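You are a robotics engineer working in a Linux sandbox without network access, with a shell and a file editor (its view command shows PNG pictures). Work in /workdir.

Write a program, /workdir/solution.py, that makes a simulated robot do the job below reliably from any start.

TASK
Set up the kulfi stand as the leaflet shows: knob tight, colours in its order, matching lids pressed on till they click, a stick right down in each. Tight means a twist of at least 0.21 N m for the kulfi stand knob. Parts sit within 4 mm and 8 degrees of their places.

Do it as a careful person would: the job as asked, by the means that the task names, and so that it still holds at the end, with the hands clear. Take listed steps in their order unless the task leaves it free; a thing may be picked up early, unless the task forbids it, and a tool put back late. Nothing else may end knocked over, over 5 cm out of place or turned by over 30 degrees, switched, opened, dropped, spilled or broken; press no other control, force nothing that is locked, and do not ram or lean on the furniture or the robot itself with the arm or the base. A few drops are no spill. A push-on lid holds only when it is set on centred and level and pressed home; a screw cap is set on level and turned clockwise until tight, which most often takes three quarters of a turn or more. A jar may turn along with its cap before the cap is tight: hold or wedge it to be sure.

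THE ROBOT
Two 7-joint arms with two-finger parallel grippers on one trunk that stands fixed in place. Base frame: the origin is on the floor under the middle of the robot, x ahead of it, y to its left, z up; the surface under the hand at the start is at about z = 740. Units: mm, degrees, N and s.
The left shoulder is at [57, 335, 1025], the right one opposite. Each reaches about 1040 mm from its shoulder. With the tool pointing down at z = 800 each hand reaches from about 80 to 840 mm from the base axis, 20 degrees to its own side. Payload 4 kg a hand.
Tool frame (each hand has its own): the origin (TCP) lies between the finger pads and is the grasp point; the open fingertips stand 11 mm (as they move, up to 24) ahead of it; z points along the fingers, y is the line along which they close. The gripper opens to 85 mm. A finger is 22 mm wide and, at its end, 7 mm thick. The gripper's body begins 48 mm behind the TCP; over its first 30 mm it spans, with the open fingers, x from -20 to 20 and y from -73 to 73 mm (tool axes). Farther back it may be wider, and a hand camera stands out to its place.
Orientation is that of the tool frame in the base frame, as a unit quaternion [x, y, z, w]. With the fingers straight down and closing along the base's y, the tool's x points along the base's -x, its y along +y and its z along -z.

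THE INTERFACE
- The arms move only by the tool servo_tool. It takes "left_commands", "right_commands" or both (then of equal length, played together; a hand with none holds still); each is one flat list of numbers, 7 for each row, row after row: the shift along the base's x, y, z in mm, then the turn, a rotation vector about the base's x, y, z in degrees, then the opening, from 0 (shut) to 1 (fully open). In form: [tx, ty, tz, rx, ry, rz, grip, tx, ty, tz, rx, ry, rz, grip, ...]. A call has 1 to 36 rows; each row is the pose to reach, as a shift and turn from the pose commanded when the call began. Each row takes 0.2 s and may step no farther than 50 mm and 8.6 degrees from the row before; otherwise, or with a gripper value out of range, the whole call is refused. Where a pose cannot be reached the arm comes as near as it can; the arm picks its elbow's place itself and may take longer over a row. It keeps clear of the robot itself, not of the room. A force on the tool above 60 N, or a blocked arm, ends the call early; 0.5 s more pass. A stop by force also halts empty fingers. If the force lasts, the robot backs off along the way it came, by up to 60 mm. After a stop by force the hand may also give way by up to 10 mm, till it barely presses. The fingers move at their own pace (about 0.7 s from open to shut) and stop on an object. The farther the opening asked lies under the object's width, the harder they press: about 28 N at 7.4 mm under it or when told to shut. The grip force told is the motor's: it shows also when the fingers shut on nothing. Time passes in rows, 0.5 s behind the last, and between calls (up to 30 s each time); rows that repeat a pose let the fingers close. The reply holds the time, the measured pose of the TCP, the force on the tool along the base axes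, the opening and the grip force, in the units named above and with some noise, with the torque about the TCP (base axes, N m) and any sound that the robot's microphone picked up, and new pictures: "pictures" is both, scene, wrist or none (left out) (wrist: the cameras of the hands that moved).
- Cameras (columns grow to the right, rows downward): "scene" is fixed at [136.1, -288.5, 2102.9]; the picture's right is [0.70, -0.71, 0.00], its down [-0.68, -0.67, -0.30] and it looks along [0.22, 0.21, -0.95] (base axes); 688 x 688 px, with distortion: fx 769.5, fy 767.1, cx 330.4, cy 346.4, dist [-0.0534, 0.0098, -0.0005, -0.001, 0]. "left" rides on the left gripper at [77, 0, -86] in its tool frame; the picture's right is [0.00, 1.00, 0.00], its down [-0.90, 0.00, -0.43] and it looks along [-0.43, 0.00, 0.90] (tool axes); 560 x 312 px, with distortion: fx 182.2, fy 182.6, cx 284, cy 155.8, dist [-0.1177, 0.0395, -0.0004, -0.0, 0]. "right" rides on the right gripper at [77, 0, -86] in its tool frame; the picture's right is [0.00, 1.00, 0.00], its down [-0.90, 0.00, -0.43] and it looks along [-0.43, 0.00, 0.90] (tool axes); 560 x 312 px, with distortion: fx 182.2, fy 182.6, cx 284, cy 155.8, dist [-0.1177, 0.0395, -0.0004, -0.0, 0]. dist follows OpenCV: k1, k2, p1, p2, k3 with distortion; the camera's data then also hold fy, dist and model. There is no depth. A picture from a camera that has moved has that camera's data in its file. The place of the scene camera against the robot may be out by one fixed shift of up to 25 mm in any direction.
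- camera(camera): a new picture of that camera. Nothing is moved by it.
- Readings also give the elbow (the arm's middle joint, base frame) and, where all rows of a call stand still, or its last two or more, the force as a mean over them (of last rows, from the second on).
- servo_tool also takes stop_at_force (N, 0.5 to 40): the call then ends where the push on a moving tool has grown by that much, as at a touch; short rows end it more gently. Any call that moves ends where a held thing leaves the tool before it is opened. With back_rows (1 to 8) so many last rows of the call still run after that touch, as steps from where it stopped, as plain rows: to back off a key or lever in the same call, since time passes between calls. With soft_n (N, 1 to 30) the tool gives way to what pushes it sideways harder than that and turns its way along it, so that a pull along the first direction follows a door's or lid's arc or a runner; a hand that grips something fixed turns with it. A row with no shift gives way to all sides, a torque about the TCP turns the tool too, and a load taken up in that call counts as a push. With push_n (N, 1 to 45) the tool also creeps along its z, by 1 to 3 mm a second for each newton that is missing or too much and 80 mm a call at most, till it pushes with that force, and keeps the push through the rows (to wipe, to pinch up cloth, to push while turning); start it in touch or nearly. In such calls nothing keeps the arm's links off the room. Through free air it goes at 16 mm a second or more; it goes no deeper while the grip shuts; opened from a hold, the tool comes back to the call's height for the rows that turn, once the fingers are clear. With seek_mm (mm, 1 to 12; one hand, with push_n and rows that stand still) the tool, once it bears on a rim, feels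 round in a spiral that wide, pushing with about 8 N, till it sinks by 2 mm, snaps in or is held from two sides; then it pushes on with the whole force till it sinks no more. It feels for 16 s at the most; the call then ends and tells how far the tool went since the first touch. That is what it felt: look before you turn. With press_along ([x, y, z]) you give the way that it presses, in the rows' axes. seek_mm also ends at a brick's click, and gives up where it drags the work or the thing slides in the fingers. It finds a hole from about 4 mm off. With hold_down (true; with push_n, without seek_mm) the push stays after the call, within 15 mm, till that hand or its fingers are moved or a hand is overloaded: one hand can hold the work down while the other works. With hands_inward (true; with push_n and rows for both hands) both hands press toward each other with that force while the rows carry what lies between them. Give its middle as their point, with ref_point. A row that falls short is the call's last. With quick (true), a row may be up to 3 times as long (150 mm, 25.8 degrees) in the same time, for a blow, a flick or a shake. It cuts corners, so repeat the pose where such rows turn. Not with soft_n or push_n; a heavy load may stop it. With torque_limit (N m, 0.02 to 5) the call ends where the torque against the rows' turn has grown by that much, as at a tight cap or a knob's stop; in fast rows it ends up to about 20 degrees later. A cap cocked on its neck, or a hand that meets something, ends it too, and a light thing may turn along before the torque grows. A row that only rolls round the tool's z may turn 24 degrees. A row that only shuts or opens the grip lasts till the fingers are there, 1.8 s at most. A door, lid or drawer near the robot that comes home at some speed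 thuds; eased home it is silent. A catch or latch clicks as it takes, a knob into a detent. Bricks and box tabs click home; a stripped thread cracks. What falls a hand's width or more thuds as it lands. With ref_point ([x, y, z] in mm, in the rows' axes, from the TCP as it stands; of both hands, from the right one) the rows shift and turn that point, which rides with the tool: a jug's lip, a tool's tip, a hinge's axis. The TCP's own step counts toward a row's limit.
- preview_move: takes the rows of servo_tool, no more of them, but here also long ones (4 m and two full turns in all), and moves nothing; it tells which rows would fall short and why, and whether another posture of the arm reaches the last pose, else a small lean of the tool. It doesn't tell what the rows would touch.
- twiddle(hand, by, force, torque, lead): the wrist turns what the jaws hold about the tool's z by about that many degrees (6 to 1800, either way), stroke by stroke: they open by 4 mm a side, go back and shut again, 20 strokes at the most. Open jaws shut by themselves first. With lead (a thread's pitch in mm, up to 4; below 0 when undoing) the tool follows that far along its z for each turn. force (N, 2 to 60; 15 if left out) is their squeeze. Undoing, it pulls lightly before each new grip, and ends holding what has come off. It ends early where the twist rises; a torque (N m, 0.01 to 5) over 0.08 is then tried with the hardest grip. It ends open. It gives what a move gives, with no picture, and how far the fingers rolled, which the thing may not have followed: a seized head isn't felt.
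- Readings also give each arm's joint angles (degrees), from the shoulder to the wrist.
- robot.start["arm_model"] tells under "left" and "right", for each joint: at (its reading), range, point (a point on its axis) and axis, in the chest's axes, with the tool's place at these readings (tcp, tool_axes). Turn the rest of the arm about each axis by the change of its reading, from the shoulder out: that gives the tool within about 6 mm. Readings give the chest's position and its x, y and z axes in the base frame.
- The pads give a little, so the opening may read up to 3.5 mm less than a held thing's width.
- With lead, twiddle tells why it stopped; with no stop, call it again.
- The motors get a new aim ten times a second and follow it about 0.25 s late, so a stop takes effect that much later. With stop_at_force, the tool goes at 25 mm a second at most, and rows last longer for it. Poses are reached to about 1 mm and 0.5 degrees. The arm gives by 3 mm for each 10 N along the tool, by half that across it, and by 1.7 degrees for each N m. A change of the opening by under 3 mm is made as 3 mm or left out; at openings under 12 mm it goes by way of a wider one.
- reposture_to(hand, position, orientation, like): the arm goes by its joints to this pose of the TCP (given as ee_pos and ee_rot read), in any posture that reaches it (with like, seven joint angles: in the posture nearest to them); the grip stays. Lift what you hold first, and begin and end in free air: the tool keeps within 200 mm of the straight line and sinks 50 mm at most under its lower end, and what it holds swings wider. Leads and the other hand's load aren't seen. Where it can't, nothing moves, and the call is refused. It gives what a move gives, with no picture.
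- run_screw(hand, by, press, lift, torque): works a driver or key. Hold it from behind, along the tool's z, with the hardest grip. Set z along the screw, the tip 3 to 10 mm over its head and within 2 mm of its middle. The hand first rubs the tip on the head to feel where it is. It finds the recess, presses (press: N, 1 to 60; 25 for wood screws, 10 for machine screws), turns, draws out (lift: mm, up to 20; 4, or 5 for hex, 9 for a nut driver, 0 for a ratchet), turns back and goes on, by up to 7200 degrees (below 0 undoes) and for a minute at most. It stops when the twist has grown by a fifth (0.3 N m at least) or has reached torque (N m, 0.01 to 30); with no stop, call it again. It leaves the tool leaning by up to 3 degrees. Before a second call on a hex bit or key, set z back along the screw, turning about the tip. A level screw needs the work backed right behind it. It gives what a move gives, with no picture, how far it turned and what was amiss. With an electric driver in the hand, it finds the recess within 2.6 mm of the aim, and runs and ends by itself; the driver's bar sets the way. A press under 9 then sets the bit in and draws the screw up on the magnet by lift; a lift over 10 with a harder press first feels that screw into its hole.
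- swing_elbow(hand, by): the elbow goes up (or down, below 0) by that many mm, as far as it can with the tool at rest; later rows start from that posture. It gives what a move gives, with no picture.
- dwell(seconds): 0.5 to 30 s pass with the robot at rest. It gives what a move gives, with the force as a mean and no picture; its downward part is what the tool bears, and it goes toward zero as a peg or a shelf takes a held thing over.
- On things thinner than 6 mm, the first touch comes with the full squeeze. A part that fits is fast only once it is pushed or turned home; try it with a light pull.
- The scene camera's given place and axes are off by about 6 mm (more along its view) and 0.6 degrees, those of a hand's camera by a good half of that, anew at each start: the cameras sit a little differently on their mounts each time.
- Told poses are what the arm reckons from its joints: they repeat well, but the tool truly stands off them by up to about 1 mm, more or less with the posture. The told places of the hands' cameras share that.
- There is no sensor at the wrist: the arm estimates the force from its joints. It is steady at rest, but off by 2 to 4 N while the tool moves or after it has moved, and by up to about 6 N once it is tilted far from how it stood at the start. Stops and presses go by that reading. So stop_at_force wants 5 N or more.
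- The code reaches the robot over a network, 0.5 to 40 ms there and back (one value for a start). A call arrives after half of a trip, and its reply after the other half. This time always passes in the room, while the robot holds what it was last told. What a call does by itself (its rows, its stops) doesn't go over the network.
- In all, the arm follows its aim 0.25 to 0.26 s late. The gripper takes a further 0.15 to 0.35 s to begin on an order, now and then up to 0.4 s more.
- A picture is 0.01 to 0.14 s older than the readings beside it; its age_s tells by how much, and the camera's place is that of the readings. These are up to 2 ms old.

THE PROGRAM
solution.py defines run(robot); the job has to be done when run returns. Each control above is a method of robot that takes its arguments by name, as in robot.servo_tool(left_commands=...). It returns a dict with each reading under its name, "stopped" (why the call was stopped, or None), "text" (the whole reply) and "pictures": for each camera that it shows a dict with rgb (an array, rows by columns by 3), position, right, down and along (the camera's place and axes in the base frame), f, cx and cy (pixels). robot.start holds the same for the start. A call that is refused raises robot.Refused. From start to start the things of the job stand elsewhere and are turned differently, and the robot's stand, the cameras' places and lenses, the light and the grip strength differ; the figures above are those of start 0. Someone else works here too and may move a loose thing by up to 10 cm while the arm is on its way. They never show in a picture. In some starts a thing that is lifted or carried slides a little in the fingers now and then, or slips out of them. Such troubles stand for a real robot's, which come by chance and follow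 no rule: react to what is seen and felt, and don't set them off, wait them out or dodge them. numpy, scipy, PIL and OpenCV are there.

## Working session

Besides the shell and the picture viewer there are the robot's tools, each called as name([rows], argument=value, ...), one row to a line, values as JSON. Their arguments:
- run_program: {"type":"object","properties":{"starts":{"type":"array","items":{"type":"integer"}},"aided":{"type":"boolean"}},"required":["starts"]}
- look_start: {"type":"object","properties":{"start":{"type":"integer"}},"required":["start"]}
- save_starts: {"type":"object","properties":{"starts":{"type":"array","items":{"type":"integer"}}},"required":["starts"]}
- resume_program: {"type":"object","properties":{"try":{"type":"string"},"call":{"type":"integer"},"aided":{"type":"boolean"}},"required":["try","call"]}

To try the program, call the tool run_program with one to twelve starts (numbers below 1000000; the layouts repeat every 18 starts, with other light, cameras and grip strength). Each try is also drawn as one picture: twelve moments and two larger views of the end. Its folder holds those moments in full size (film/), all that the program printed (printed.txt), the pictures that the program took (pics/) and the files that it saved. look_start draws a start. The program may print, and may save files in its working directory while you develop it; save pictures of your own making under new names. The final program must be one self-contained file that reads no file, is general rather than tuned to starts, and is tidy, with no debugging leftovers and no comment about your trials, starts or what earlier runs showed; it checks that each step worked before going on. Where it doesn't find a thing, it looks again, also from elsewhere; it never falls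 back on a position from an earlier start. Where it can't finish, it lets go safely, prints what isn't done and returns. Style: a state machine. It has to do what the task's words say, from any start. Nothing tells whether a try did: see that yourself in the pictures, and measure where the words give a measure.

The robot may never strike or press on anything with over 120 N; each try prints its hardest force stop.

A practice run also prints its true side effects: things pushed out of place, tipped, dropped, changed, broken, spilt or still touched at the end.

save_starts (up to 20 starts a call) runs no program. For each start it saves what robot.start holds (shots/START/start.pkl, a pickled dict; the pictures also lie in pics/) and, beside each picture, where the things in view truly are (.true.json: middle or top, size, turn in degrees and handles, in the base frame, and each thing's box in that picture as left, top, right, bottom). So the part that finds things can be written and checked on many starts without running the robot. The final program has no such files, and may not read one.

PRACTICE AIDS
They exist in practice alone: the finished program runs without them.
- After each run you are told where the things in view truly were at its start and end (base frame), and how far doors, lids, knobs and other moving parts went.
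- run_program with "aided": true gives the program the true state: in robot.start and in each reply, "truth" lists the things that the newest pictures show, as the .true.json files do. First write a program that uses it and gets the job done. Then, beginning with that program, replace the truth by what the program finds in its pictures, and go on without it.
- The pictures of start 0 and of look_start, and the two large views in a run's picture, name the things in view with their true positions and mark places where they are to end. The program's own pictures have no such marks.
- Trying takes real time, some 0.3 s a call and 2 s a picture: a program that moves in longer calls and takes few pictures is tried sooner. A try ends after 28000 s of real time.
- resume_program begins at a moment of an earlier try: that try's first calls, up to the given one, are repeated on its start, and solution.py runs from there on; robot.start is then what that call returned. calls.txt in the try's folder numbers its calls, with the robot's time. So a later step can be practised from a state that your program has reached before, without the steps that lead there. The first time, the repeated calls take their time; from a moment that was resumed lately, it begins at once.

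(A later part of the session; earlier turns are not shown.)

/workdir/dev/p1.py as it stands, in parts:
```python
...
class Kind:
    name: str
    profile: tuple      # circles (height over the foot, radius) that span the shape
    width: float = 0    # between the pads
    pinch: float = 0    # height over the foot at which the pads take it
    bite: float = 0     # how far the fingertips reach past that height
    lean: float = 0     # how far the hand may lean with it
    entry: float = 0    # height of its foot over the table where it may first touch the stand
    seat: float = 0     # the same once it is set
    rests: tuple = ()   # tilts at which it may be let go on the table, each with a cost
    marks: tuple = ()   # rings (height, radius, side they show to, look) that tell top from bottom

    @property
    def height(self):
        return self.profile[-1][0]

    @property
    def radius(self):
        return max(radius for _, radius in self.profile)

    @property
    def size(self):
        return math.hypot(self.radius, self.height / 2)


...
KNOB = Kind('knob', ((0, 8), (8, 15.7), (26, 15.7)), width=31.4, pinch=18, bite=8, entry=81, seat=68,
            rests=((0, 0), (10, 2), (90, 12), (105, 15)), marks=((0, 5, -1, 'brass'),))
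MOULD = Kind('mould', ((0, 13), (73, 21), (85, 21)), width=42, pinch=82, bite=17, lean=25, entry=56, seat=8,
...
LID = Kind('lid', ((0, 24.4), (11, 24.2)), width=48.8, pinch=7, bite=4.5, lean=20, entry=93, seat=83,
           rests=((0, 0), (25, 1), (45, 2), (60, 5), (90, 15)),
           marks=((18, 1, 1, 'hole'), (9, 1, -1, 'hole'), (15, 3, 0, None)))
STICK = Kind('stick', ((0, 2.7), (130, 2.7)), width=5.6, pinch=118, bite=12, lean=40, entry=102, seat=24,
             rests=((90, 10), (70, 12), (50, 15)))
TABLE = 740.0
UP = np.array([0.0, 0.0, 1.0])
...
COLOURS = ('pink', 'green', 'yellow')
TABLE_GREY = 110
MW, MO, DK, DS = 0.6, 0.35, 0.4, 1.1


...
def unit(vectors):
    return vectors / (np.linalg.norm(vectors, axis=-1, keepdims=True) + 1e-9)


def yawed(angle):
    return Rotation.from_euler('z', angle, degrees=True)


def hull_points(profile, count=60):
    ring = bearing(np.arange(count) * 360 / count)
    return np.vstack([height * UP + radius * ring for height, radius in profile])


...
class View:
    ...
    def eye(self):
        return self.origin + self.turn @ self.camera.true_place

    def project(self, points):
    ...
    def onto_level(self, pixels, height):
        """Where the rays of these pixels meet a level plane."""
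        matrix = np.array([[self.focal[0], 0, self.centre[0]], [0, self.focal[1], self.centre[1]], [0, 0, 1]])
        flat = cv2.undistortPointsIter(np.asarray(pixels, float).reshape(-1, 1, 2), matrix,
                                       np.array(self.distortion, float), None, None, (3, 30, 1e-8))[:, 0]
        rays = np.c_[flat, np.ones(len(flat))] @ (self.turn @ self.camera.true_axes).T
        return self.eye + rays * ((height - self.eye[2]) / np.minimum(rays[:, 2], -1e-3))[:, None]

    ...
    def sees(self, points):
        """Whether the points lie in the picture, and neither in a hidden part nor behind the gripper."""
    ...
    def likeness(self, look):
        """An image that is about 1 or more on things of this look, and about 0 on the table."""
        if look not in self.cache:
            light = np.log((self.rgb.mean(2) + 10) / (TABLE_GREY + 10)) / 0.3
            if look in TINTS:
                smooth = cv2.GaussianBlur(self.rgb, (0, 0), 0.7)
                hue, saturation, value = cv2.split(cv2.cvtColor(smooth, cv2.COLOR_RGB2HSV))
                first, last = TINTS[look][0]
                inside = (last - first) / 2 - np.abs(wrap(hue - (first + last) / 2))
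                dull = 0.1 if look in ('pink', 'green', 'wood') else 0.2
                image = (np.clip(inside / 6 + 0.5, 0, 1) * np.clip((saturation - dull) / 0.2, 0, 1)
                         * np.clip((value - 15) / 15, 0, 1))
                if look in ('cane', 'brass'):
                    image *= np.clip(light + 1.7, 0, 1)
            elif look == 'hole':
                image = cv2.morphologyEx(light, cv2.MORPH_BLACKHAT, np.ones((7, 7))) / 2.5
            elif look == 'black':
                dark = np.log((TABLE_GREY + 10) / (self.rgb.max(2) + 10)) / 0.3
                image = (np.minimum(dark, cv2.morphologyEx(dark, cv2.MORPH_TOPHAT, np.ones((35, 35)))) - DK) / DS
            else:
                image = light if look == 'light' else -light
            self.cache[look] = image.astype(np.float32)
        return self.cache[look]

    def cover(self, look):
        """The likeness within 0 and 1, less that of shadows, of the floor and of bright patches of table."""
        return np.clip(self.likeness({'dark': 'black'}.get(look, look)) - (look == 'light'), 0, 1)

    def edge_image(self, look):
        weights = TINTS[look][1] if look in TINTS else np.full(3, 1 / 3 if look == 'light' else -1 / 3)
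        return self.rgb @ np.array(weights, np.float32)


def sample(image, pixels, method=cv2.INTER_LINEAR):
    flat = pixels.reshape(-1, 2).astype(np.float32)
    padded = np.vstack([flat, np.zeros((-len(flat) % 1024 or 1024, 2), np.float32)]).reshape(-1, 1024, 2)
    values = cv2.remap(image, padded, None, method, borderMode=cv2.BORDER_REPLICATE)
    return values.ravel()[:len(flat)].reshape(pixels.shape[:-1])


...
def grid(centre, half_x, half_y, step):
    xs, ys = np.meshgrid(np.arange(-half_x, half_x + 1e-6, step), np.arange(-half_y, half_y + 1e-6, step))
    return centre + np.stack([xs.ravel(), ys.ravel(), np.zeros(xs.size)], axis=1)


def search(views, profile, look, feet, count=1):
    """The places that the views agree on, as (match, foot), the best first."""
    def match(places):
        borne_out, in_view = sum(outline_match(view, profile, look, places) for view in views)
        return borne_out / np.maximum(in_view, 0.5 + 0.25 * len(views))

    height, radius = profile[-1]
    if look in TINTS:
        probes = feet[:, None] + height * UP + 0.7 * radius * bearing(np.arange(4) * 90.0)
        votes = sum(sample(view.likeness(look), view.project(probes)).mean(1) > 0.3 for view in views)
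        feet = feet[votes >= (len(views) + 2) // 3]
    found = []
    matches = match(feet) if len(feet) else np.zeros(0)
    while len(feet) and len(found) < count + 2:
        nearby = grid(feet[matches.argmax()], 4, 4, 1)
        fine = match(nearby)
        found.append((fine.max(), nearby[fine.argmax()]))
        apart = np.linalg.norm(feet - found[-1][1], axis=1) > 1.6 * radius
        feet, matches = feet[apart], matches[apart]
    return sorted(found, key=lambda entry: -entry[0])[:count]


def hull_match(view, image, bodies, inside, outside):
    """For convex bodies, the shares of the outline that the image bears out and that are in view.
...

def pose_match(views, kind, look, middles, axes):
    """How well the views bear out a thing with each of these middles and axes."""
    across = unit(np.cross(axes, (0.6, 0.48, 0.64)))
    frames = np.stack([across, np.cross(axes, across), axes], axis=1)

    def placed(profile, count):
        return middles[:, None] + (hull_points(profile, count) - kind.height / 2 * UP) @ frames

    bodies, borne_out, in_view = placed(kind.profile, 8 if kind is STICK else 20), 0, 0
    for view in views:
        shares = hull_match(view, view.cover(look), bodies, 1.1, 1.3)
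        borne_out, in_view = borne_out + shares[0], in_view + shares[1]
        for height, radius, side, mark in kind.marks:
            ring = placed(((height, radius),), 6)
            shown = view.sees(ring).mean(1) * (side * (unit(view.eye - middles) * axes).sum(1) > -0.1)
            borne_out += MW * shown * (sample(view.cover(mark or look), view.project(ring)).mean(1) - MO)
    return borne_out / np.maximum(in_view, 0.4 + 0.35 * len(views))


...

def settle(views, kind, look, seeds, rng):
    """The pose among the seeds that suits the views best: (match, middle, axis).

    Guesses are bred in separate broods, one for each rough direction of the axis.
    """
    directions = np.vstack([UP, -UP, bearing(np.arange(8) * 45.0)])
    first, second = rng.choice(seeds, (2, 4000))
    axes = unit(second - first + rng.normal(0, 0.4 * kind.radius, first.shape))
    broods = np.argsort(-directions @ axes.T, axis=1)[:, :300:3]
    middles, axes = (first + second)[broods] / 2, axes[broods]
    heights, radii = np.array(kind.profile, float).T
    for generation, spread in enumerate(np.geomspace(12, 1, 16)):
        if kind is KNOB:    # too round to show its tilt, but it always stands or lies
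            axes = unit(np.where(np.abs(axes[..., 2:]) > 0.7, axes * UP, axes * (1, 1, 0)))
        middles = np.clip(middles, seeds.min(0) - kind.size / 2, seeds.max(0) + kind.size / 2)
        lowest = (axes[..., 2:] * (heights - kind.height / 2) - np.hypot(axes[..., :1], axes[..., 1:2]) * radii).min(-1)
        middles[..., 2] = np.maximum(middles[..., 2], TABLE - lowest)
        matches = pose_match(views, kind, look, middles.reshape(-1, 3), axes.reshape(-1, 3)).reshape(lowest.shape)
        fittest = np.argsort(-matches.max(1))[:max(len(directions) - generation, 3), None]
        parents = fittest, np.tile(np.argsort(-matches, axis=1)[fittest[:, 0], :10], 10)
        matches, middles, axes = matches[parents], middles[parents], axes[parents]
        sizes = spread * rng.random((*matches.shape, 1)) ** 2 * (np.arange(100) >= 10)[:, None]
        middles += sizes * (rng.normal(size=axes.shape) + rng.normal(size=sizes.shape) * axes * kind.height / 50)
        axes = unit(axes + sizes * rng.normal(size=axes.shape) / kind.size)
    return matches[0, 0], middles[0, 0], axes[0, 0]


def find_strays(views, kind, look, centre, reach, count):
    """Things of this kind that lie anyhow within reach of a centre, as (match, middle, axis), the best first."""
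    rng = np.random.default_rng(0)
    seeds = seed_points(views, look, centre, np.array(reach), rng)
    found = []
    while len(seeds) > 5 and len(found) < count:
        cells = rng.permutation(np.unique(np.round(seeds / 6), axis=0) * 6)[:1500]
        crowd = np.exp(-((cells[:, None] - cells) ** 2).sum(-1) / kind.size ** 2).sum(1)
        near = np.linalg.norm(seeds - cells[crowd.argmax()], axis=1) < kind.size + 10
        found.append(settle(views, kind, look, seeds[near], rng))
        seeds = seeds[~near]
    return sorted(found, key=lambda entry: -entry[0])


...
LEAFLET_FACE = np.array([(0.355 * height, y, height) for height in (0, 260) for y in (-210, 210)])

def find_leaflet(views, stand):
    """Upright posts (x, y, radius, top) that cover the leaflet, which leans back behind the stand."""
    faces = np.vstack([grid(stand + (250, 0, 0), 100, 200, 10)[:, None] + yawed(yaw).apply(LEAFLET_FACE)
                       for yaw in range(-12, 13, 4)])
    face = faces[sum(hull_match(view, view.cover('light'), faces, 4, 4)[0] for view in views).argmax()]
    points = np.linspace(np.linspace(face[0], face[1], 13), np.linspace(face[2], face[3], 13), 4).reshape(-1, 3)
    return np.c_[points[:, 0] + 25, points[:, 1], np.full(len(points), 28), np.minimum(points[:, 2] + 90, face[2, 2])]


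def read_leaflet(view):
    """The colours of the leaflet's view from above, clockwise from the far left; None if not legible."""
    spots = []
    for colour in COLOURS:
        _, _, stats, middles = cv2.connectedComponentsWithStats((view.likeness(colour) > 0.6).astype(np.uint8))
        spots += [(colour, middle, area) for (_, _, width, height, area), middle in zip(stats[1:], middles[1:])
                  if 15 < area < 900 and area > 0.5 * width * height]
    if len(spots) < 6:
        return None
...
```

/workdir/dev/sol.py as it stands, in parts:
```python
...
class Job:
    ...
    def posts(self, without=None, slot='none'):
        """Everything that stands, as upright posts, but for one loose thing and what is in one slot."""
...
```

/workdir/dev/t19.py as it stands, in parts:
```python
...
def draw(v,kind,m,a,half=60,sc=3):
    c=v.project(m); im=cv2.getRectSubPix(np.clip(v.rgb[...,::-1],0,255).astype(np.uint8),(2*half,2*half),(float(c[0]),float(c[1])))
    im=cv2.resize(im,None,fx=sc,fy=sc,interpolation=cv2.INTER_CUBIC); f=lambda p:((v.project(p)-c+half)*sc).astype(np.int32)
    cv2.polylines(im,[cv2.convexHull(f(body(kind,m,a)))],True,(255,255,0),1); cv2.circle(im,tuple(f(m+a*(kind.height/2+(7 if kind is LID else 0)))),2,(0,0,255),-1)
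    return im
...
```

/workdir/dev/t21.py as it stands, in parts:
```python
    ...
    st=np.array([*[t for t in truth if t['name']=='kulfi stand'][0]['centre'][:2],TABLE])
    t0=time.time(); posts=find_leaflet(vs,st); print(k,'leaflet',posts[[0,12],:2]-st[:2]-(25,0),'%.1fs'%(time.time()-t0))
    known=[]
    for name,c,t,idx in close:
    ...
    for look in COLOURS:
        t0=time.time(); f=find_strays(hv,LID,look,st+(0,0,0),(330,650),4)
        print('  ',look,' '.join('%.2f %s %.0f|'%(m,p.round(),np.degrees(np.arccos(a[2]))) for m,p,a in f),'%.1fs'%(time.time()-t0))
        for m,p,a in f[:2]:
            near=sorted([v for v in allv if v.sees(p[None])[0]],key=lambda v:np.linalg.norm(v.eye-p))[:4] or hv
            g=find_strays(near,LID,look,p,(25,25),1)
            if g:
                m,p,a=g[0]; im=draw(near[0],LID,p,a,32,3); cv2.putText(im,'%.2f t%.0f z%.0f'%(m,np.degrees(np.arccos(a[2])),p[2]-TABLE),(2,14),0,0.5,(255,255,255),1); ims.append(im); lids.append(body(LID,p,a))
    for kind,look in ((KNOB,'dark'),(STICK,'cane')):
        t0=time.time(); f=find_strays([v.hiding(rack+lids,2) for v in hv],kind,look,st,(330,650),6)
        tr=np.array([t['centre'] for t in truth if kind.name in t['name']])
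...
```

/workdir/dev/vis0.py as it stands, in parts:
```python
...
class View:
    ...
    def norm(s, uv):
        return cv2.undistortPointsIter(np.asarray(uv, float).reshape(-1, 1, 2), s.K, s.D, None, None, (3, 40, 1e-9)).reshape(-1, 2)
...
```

View /tmp/a.png

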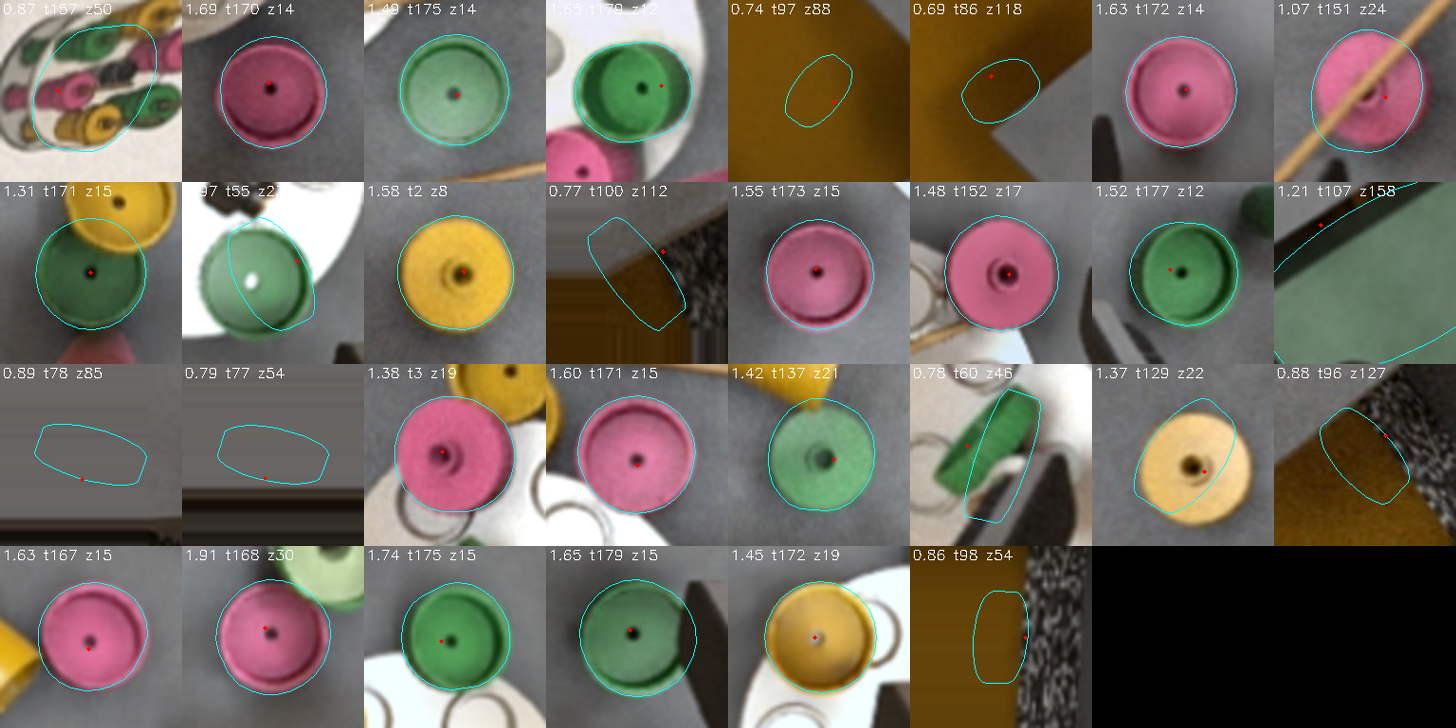

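```bash
cd /workdir/dev; python - <<'EOF'
s=open('p1.py').read()
def rep(a,b):
    global s
    assert s.count(a)==1,a
    s=s.replace(a,b)
old=s[s.index("    def cover("):s.index("    def edge_image")]
rep(old,'''    def patches(self, look, width):
        """The likeness, within 0 and 1, of patches that are not much wider than so many mm."""
        if (look, width) not in self.cache:
            image = self.likeness('black' if look == 'dark' else look)
            side = int((1.7 * width + 8) * self.focal[0] / (self.eye[2] - TABLE)) | 1
            image = np.minimum(image, cv2.morphologyEx(image, cv2.MORPH_TOPHAT, np.ones((side, side))))
            self.cache[look, width] = np.clip(image - {'light': 1, 'dark': 0.4}.get(look, 0), 0, 1)
        return self.cache[look, width]

''')
old=s[s.index("            elif look == 'hole':"):s.index("            else:\n                image = light if")]
rep(old,'''            elif look == 'hole':
                image = np.abs(light - cv2.medianBlur(cv2.medianBlur(light, 5), 5)) / 1.5
            elif look == 'black':
                image = np.log((TABLE_GREY + 10) / (self.rgb.max(2) + 10)) / 0.3
''')
rep("MW, MO, DK, DS = 0.6, 0.35, 0.4, 1.1\n","")
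old=s[s.index("def pose_match("):s.index("def settle(")]
rep(old,'''def pose_match(views, kind, look, middles, axes, marks=()):
    """How well the views bear out the outline, and the marks, of a thing with each of these middles and axes."""
    across = unit(np.cross(axes, (0.6, 0.48, 0.64)))
    frames = np.stack([across, np.cross(axes, across), axes], axis=1)

    def placed(profile, count):
        return middles[:, None] + (hull_points(profile, count) - kind.height / 2 * UP) @ frames

    bodies, borne_out, in_view = placed(kind.profile, 8 if kind is STICK else 20), 0, 0
    bleed = 0.6 if look in COLOURS else 0
    for view in views:
        shares = hull_match(view, view.patches(look, 2 * kind.radius), bodies, 1.1 - bleed, 1.3 + bleed)
        borne_out, in_view = borne_out + shares[0], in_view + shares[1]
        for height, radius, side, mark, weight in marks:
            ring = placed(((height, radius),), 6)
            shown = view.sees(ring).mean(1) * (side * (unit(view.eye - middles) * axes).sum(1) > -0.1)
            there = np.clip(sample(view.likeness(mark or look), view.project(ring)), 0, 1).mean(1)
            borne_out += weight * shown * (there - 0.35)
    return borne_out / np.maximum(in_view, 0.4 + 0.35 * len(views))


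def seed_points(views, kind, look, centre, reach, rng):
    """Points over the table, within reach of a centre, that have this look in most views, and in how many."""
    images = [view.patches(look, 2 * kind.radius) for view in views]
    points = [centre[None]]
    for view, image in zip(views, images):
        pixels = np.argwhere((image > 0.5) & (view.hidden == 0))[:, ::-1]
        if len(pixels):
            points.append(view.onto_level(rng.choice(pixels, 60000), TABLE + 3 + 165 * rng.random(60000) ** 2))
    points = np.vstack(points)
    points = points[(np.abs(points - centre)[:, :2] < reach).all(1)]
    seen = np.array([view.sees(points) for view in views])
    alike = [sample(cv2.dilate(image, None), view.project(points)) > 0.5 for view, image in zip(views, images)]
    votes = (seen & alike).sum(0)
    agreed = votes > 0.65 * seen.sum(0)
    return points[agreed], votes[agreed]


''')
rep("matches = pose_match(views, kind, look, middles.reshape(-1, 3), axes.reshape(-1, 3)).reshape(lowest.shape)","matches = pose_match(views, kind, look, middles.reshape(-1, 3), axes.reshape(-1, 3), kind.marks).reshape(-1, 100)")
rep("matches, middles, axes = matches[parents], middles[parents], axes[parents]\n        sizes = spread * rng.random((*matches.shape, 1))","middles, axes = middles[parents], axes[parents]\n        sizes = spread * rng.random((len(axes), 100, 1))")
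rep("return matches[0, 0], middles[0, 0], axes[0, 0]","return pose_match(views, kind, look, middles[0, :1], axes[0, :1])[0], middles[0, 0], axes[0, 0]")
old=s[s.index("    seeds = seed_points("):s.index("    return sorted(found, key=lambda entry: -entry[0])\n\n\ndef find_edges")]
rep(old,'''    seeds, votes = seed_points(views, kind, look, centre, reach, rng)
    found = []
    while len(seeds) > 5 and len(found) < count:
        some = rng.permutation(np.unique(np.round(seeds / 6), axis=0, return_index=True)[1])[:1500]
        crowd = np.exp(-((seeds[some, None] - seeds[some]) ** 2).sum(-1) / kind.size ** 2) @ votes[some] ** 3.0
        near = np.linalg.norm(seeds - seeds[some[crowd.argmax()]], axis=1) < kind.size + 15
        found.append(settle(views, kind, look, seeds[near], rng))
        seeds, votes = seeds[~near], votes[~near]
''')
rep("marks=((0, 5, -1, 'brass'),)","marks=((0, 5, -1, 'brass', 0.6),)")
rep("marks=((18, 1, 1, 'hole'), (9, 1, -1, 'hole'), (15, 3, 0, None))","marks=((18, 1, 1, 'hole', 0.25), (9, 1, -1, 'hole', 0.25), (15, 3, 0, None, 0.15))")
rep("(height, radius, side they show to, look)","(height, radius, side they show to, look, weight)")
old=s[s.index("def find_leaflet("):s.index("def read_leaflet(")]
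rep(old,'''def find_leaflet(views, stand):
    """The corners of the leaflet, which leans back behind the stand."""
    faces = np.vstack([grid(stand + (250, 0, 0), 100, 200, 10)[:, None] + yawed(yaw).apply(LEAFLET_FACE)
                       for yaw in range(-12, 13, 4)])
    return faces[sum(hull_match(view, np.clip(view.likeness('light') - 1, 0, 1), faces, 4, 4)[0] for view in views).argmax()]


''')
open('p1.py','w').write(s)
s=open('t21.py').read()
s=s.replace("posts=find_leaflet(vs,st); print(k,'leaflet',posts[[0,12],:2]-st[:2]-(25,0),'%.1fs'%(time.time()-t0))\n    known=[]","face=find_leaflet(vs,st); print(k); known=[face]")
s=s.replace("near=sorted([v for v in allv if v.sees(p[None])[0]],key=lambda v:np.linalg.norm(v.eye-p))[:4] or hv\n            g=find_strays(near,LID,look,p,(25,25),1)","near=sorted([v for v in hv if v.sees(p[None])[0]],key=lambda v:np.linalg.norm(v.eye-p)/v.focal[0]) or hv; g=[(m,p,a)]")
s=s.replace("draw(near[0],LID,p,a,32,3)","draw(near[0],LID,p,a,20,4)").replace("st+(0,0,0),(330,650),4)","st,(330,650),3)").replace("(330,650),6)","(330,650),4)")
open('t21.py','w').write(s)
EOF
time python t21.py
```

```text
0
   pink 0.82 [478. 216. 756.] 165| 0.79 [433.  15. 754.] 174| 0.59 [475. 210. 773.] 61| 2.7s
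   green 0.76 [ 490. -167.  755.] 169| 0.60 [487. 168. 752.] 165| 0.46 [483. 161. 775.] 123| 2.8s
   yellow 0.92 [591. 171. 749.] 7| 0.64 [ 342. -425.  751.] 5| 0.14 [ 544. -146.  765.] 82| 2.5s
   dark 0.49/193 0.34/202 0.18/319 0.00/330 3.3s
   cane 0.44/1 0.43/32 0.41/2 0.31/741 2.2s
1
   pink 0.92 [670. 188. 753.] 176| 0.77 [ 582. -231.  749.] 9| 0.45 [ 581. -223.  767.] 122| 2.8s
   green 0.63 [567. -29. 761.] 157| 0.54 [473. 149. 755.] 157| 0.41 [560. -22. 786.] 135| 2.9s
   yellow 0.95 [497. 123. 755.] 155| 0.74 [ 448. -266.  749.] 5| 0.13 [ 610. -208.  765.] 106| 2.8s
   dark 0.32/317 0.26/141 0.20/268 0.15/210 3.6s
   cane 0.63/2 0.55/8 0.49/508 0.28/66 2.8s
2
   pink 0.90 [546. 113. 752.] 173| 0.65 [ 565. -108.  753.] 16| 0.42 [546. 111. 779.] 140| 3.2s
   green 0.81 [587. 225. 752.] 174| 0.72 [586. 224. 758.] 18| 0.20 [548. 199. 841.] 112| 2.9s
   yellow 0.93 [733. 291. 749.] 5| 0.74 [ 448. -313.  749.] 5| 0.35 [ 654. -212.  765.] 88| 2.6s
   dark 0.67/2 0.28/239 0.24/444 0.22/344 3.5s
   cane 0.62/5 0.59/646 0.49/617 0.29/1 2.6s
3
   pink 0.88 [ 496. -182.  756.] 169| 0.73 [ 558. -132.  762.] 0| 0.56 [ 493. -175.  773.] 127| 3.1s
   green 0.82 [ 331. -184.  749.] 8| 0.63 [537. -81. 771.] 111| 0.42 [ 334. -175.  774.] 114| 2.9s
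   yellow 0.92 [ 412. -453.  747.] 3| 0.71 [ 554. -176.  757.] 173| 0.36 [262. 375. 764.] 92| 2.7s
   dark 0.49/3 0.36/367 0.36/367 0.35/368 3.9s
   cane 0.55/4 0.52/4 0.51/3 0.41/809 2.3s
4
   pink 0.94 [586. 222. 754.] 177| 0.91 [487. 390. 754.] 177| 0.51 [580. 217. 773.] 160| 3.3s
   green 0.85 [616. 139. 754.] 163| 0.60 [421. -16. 756.] 153| 0.55 [610. 136. 770.] 66| 3.2s
   yellow 0.85 [ 396. -303.  750.] 2| 0.84 [535. 128. 760.] 158| 0.21 [440. 175. 764.] 91| 2.7s
   dark 0.32/526 0.18/430 0.00/515 0.00/491 3.4s
   cane 0.80/4 0.57/1 0.57/725 0.29/306 2.7s
real	1m20.184s
user	1m34.293s
sys	0m1.301s
```

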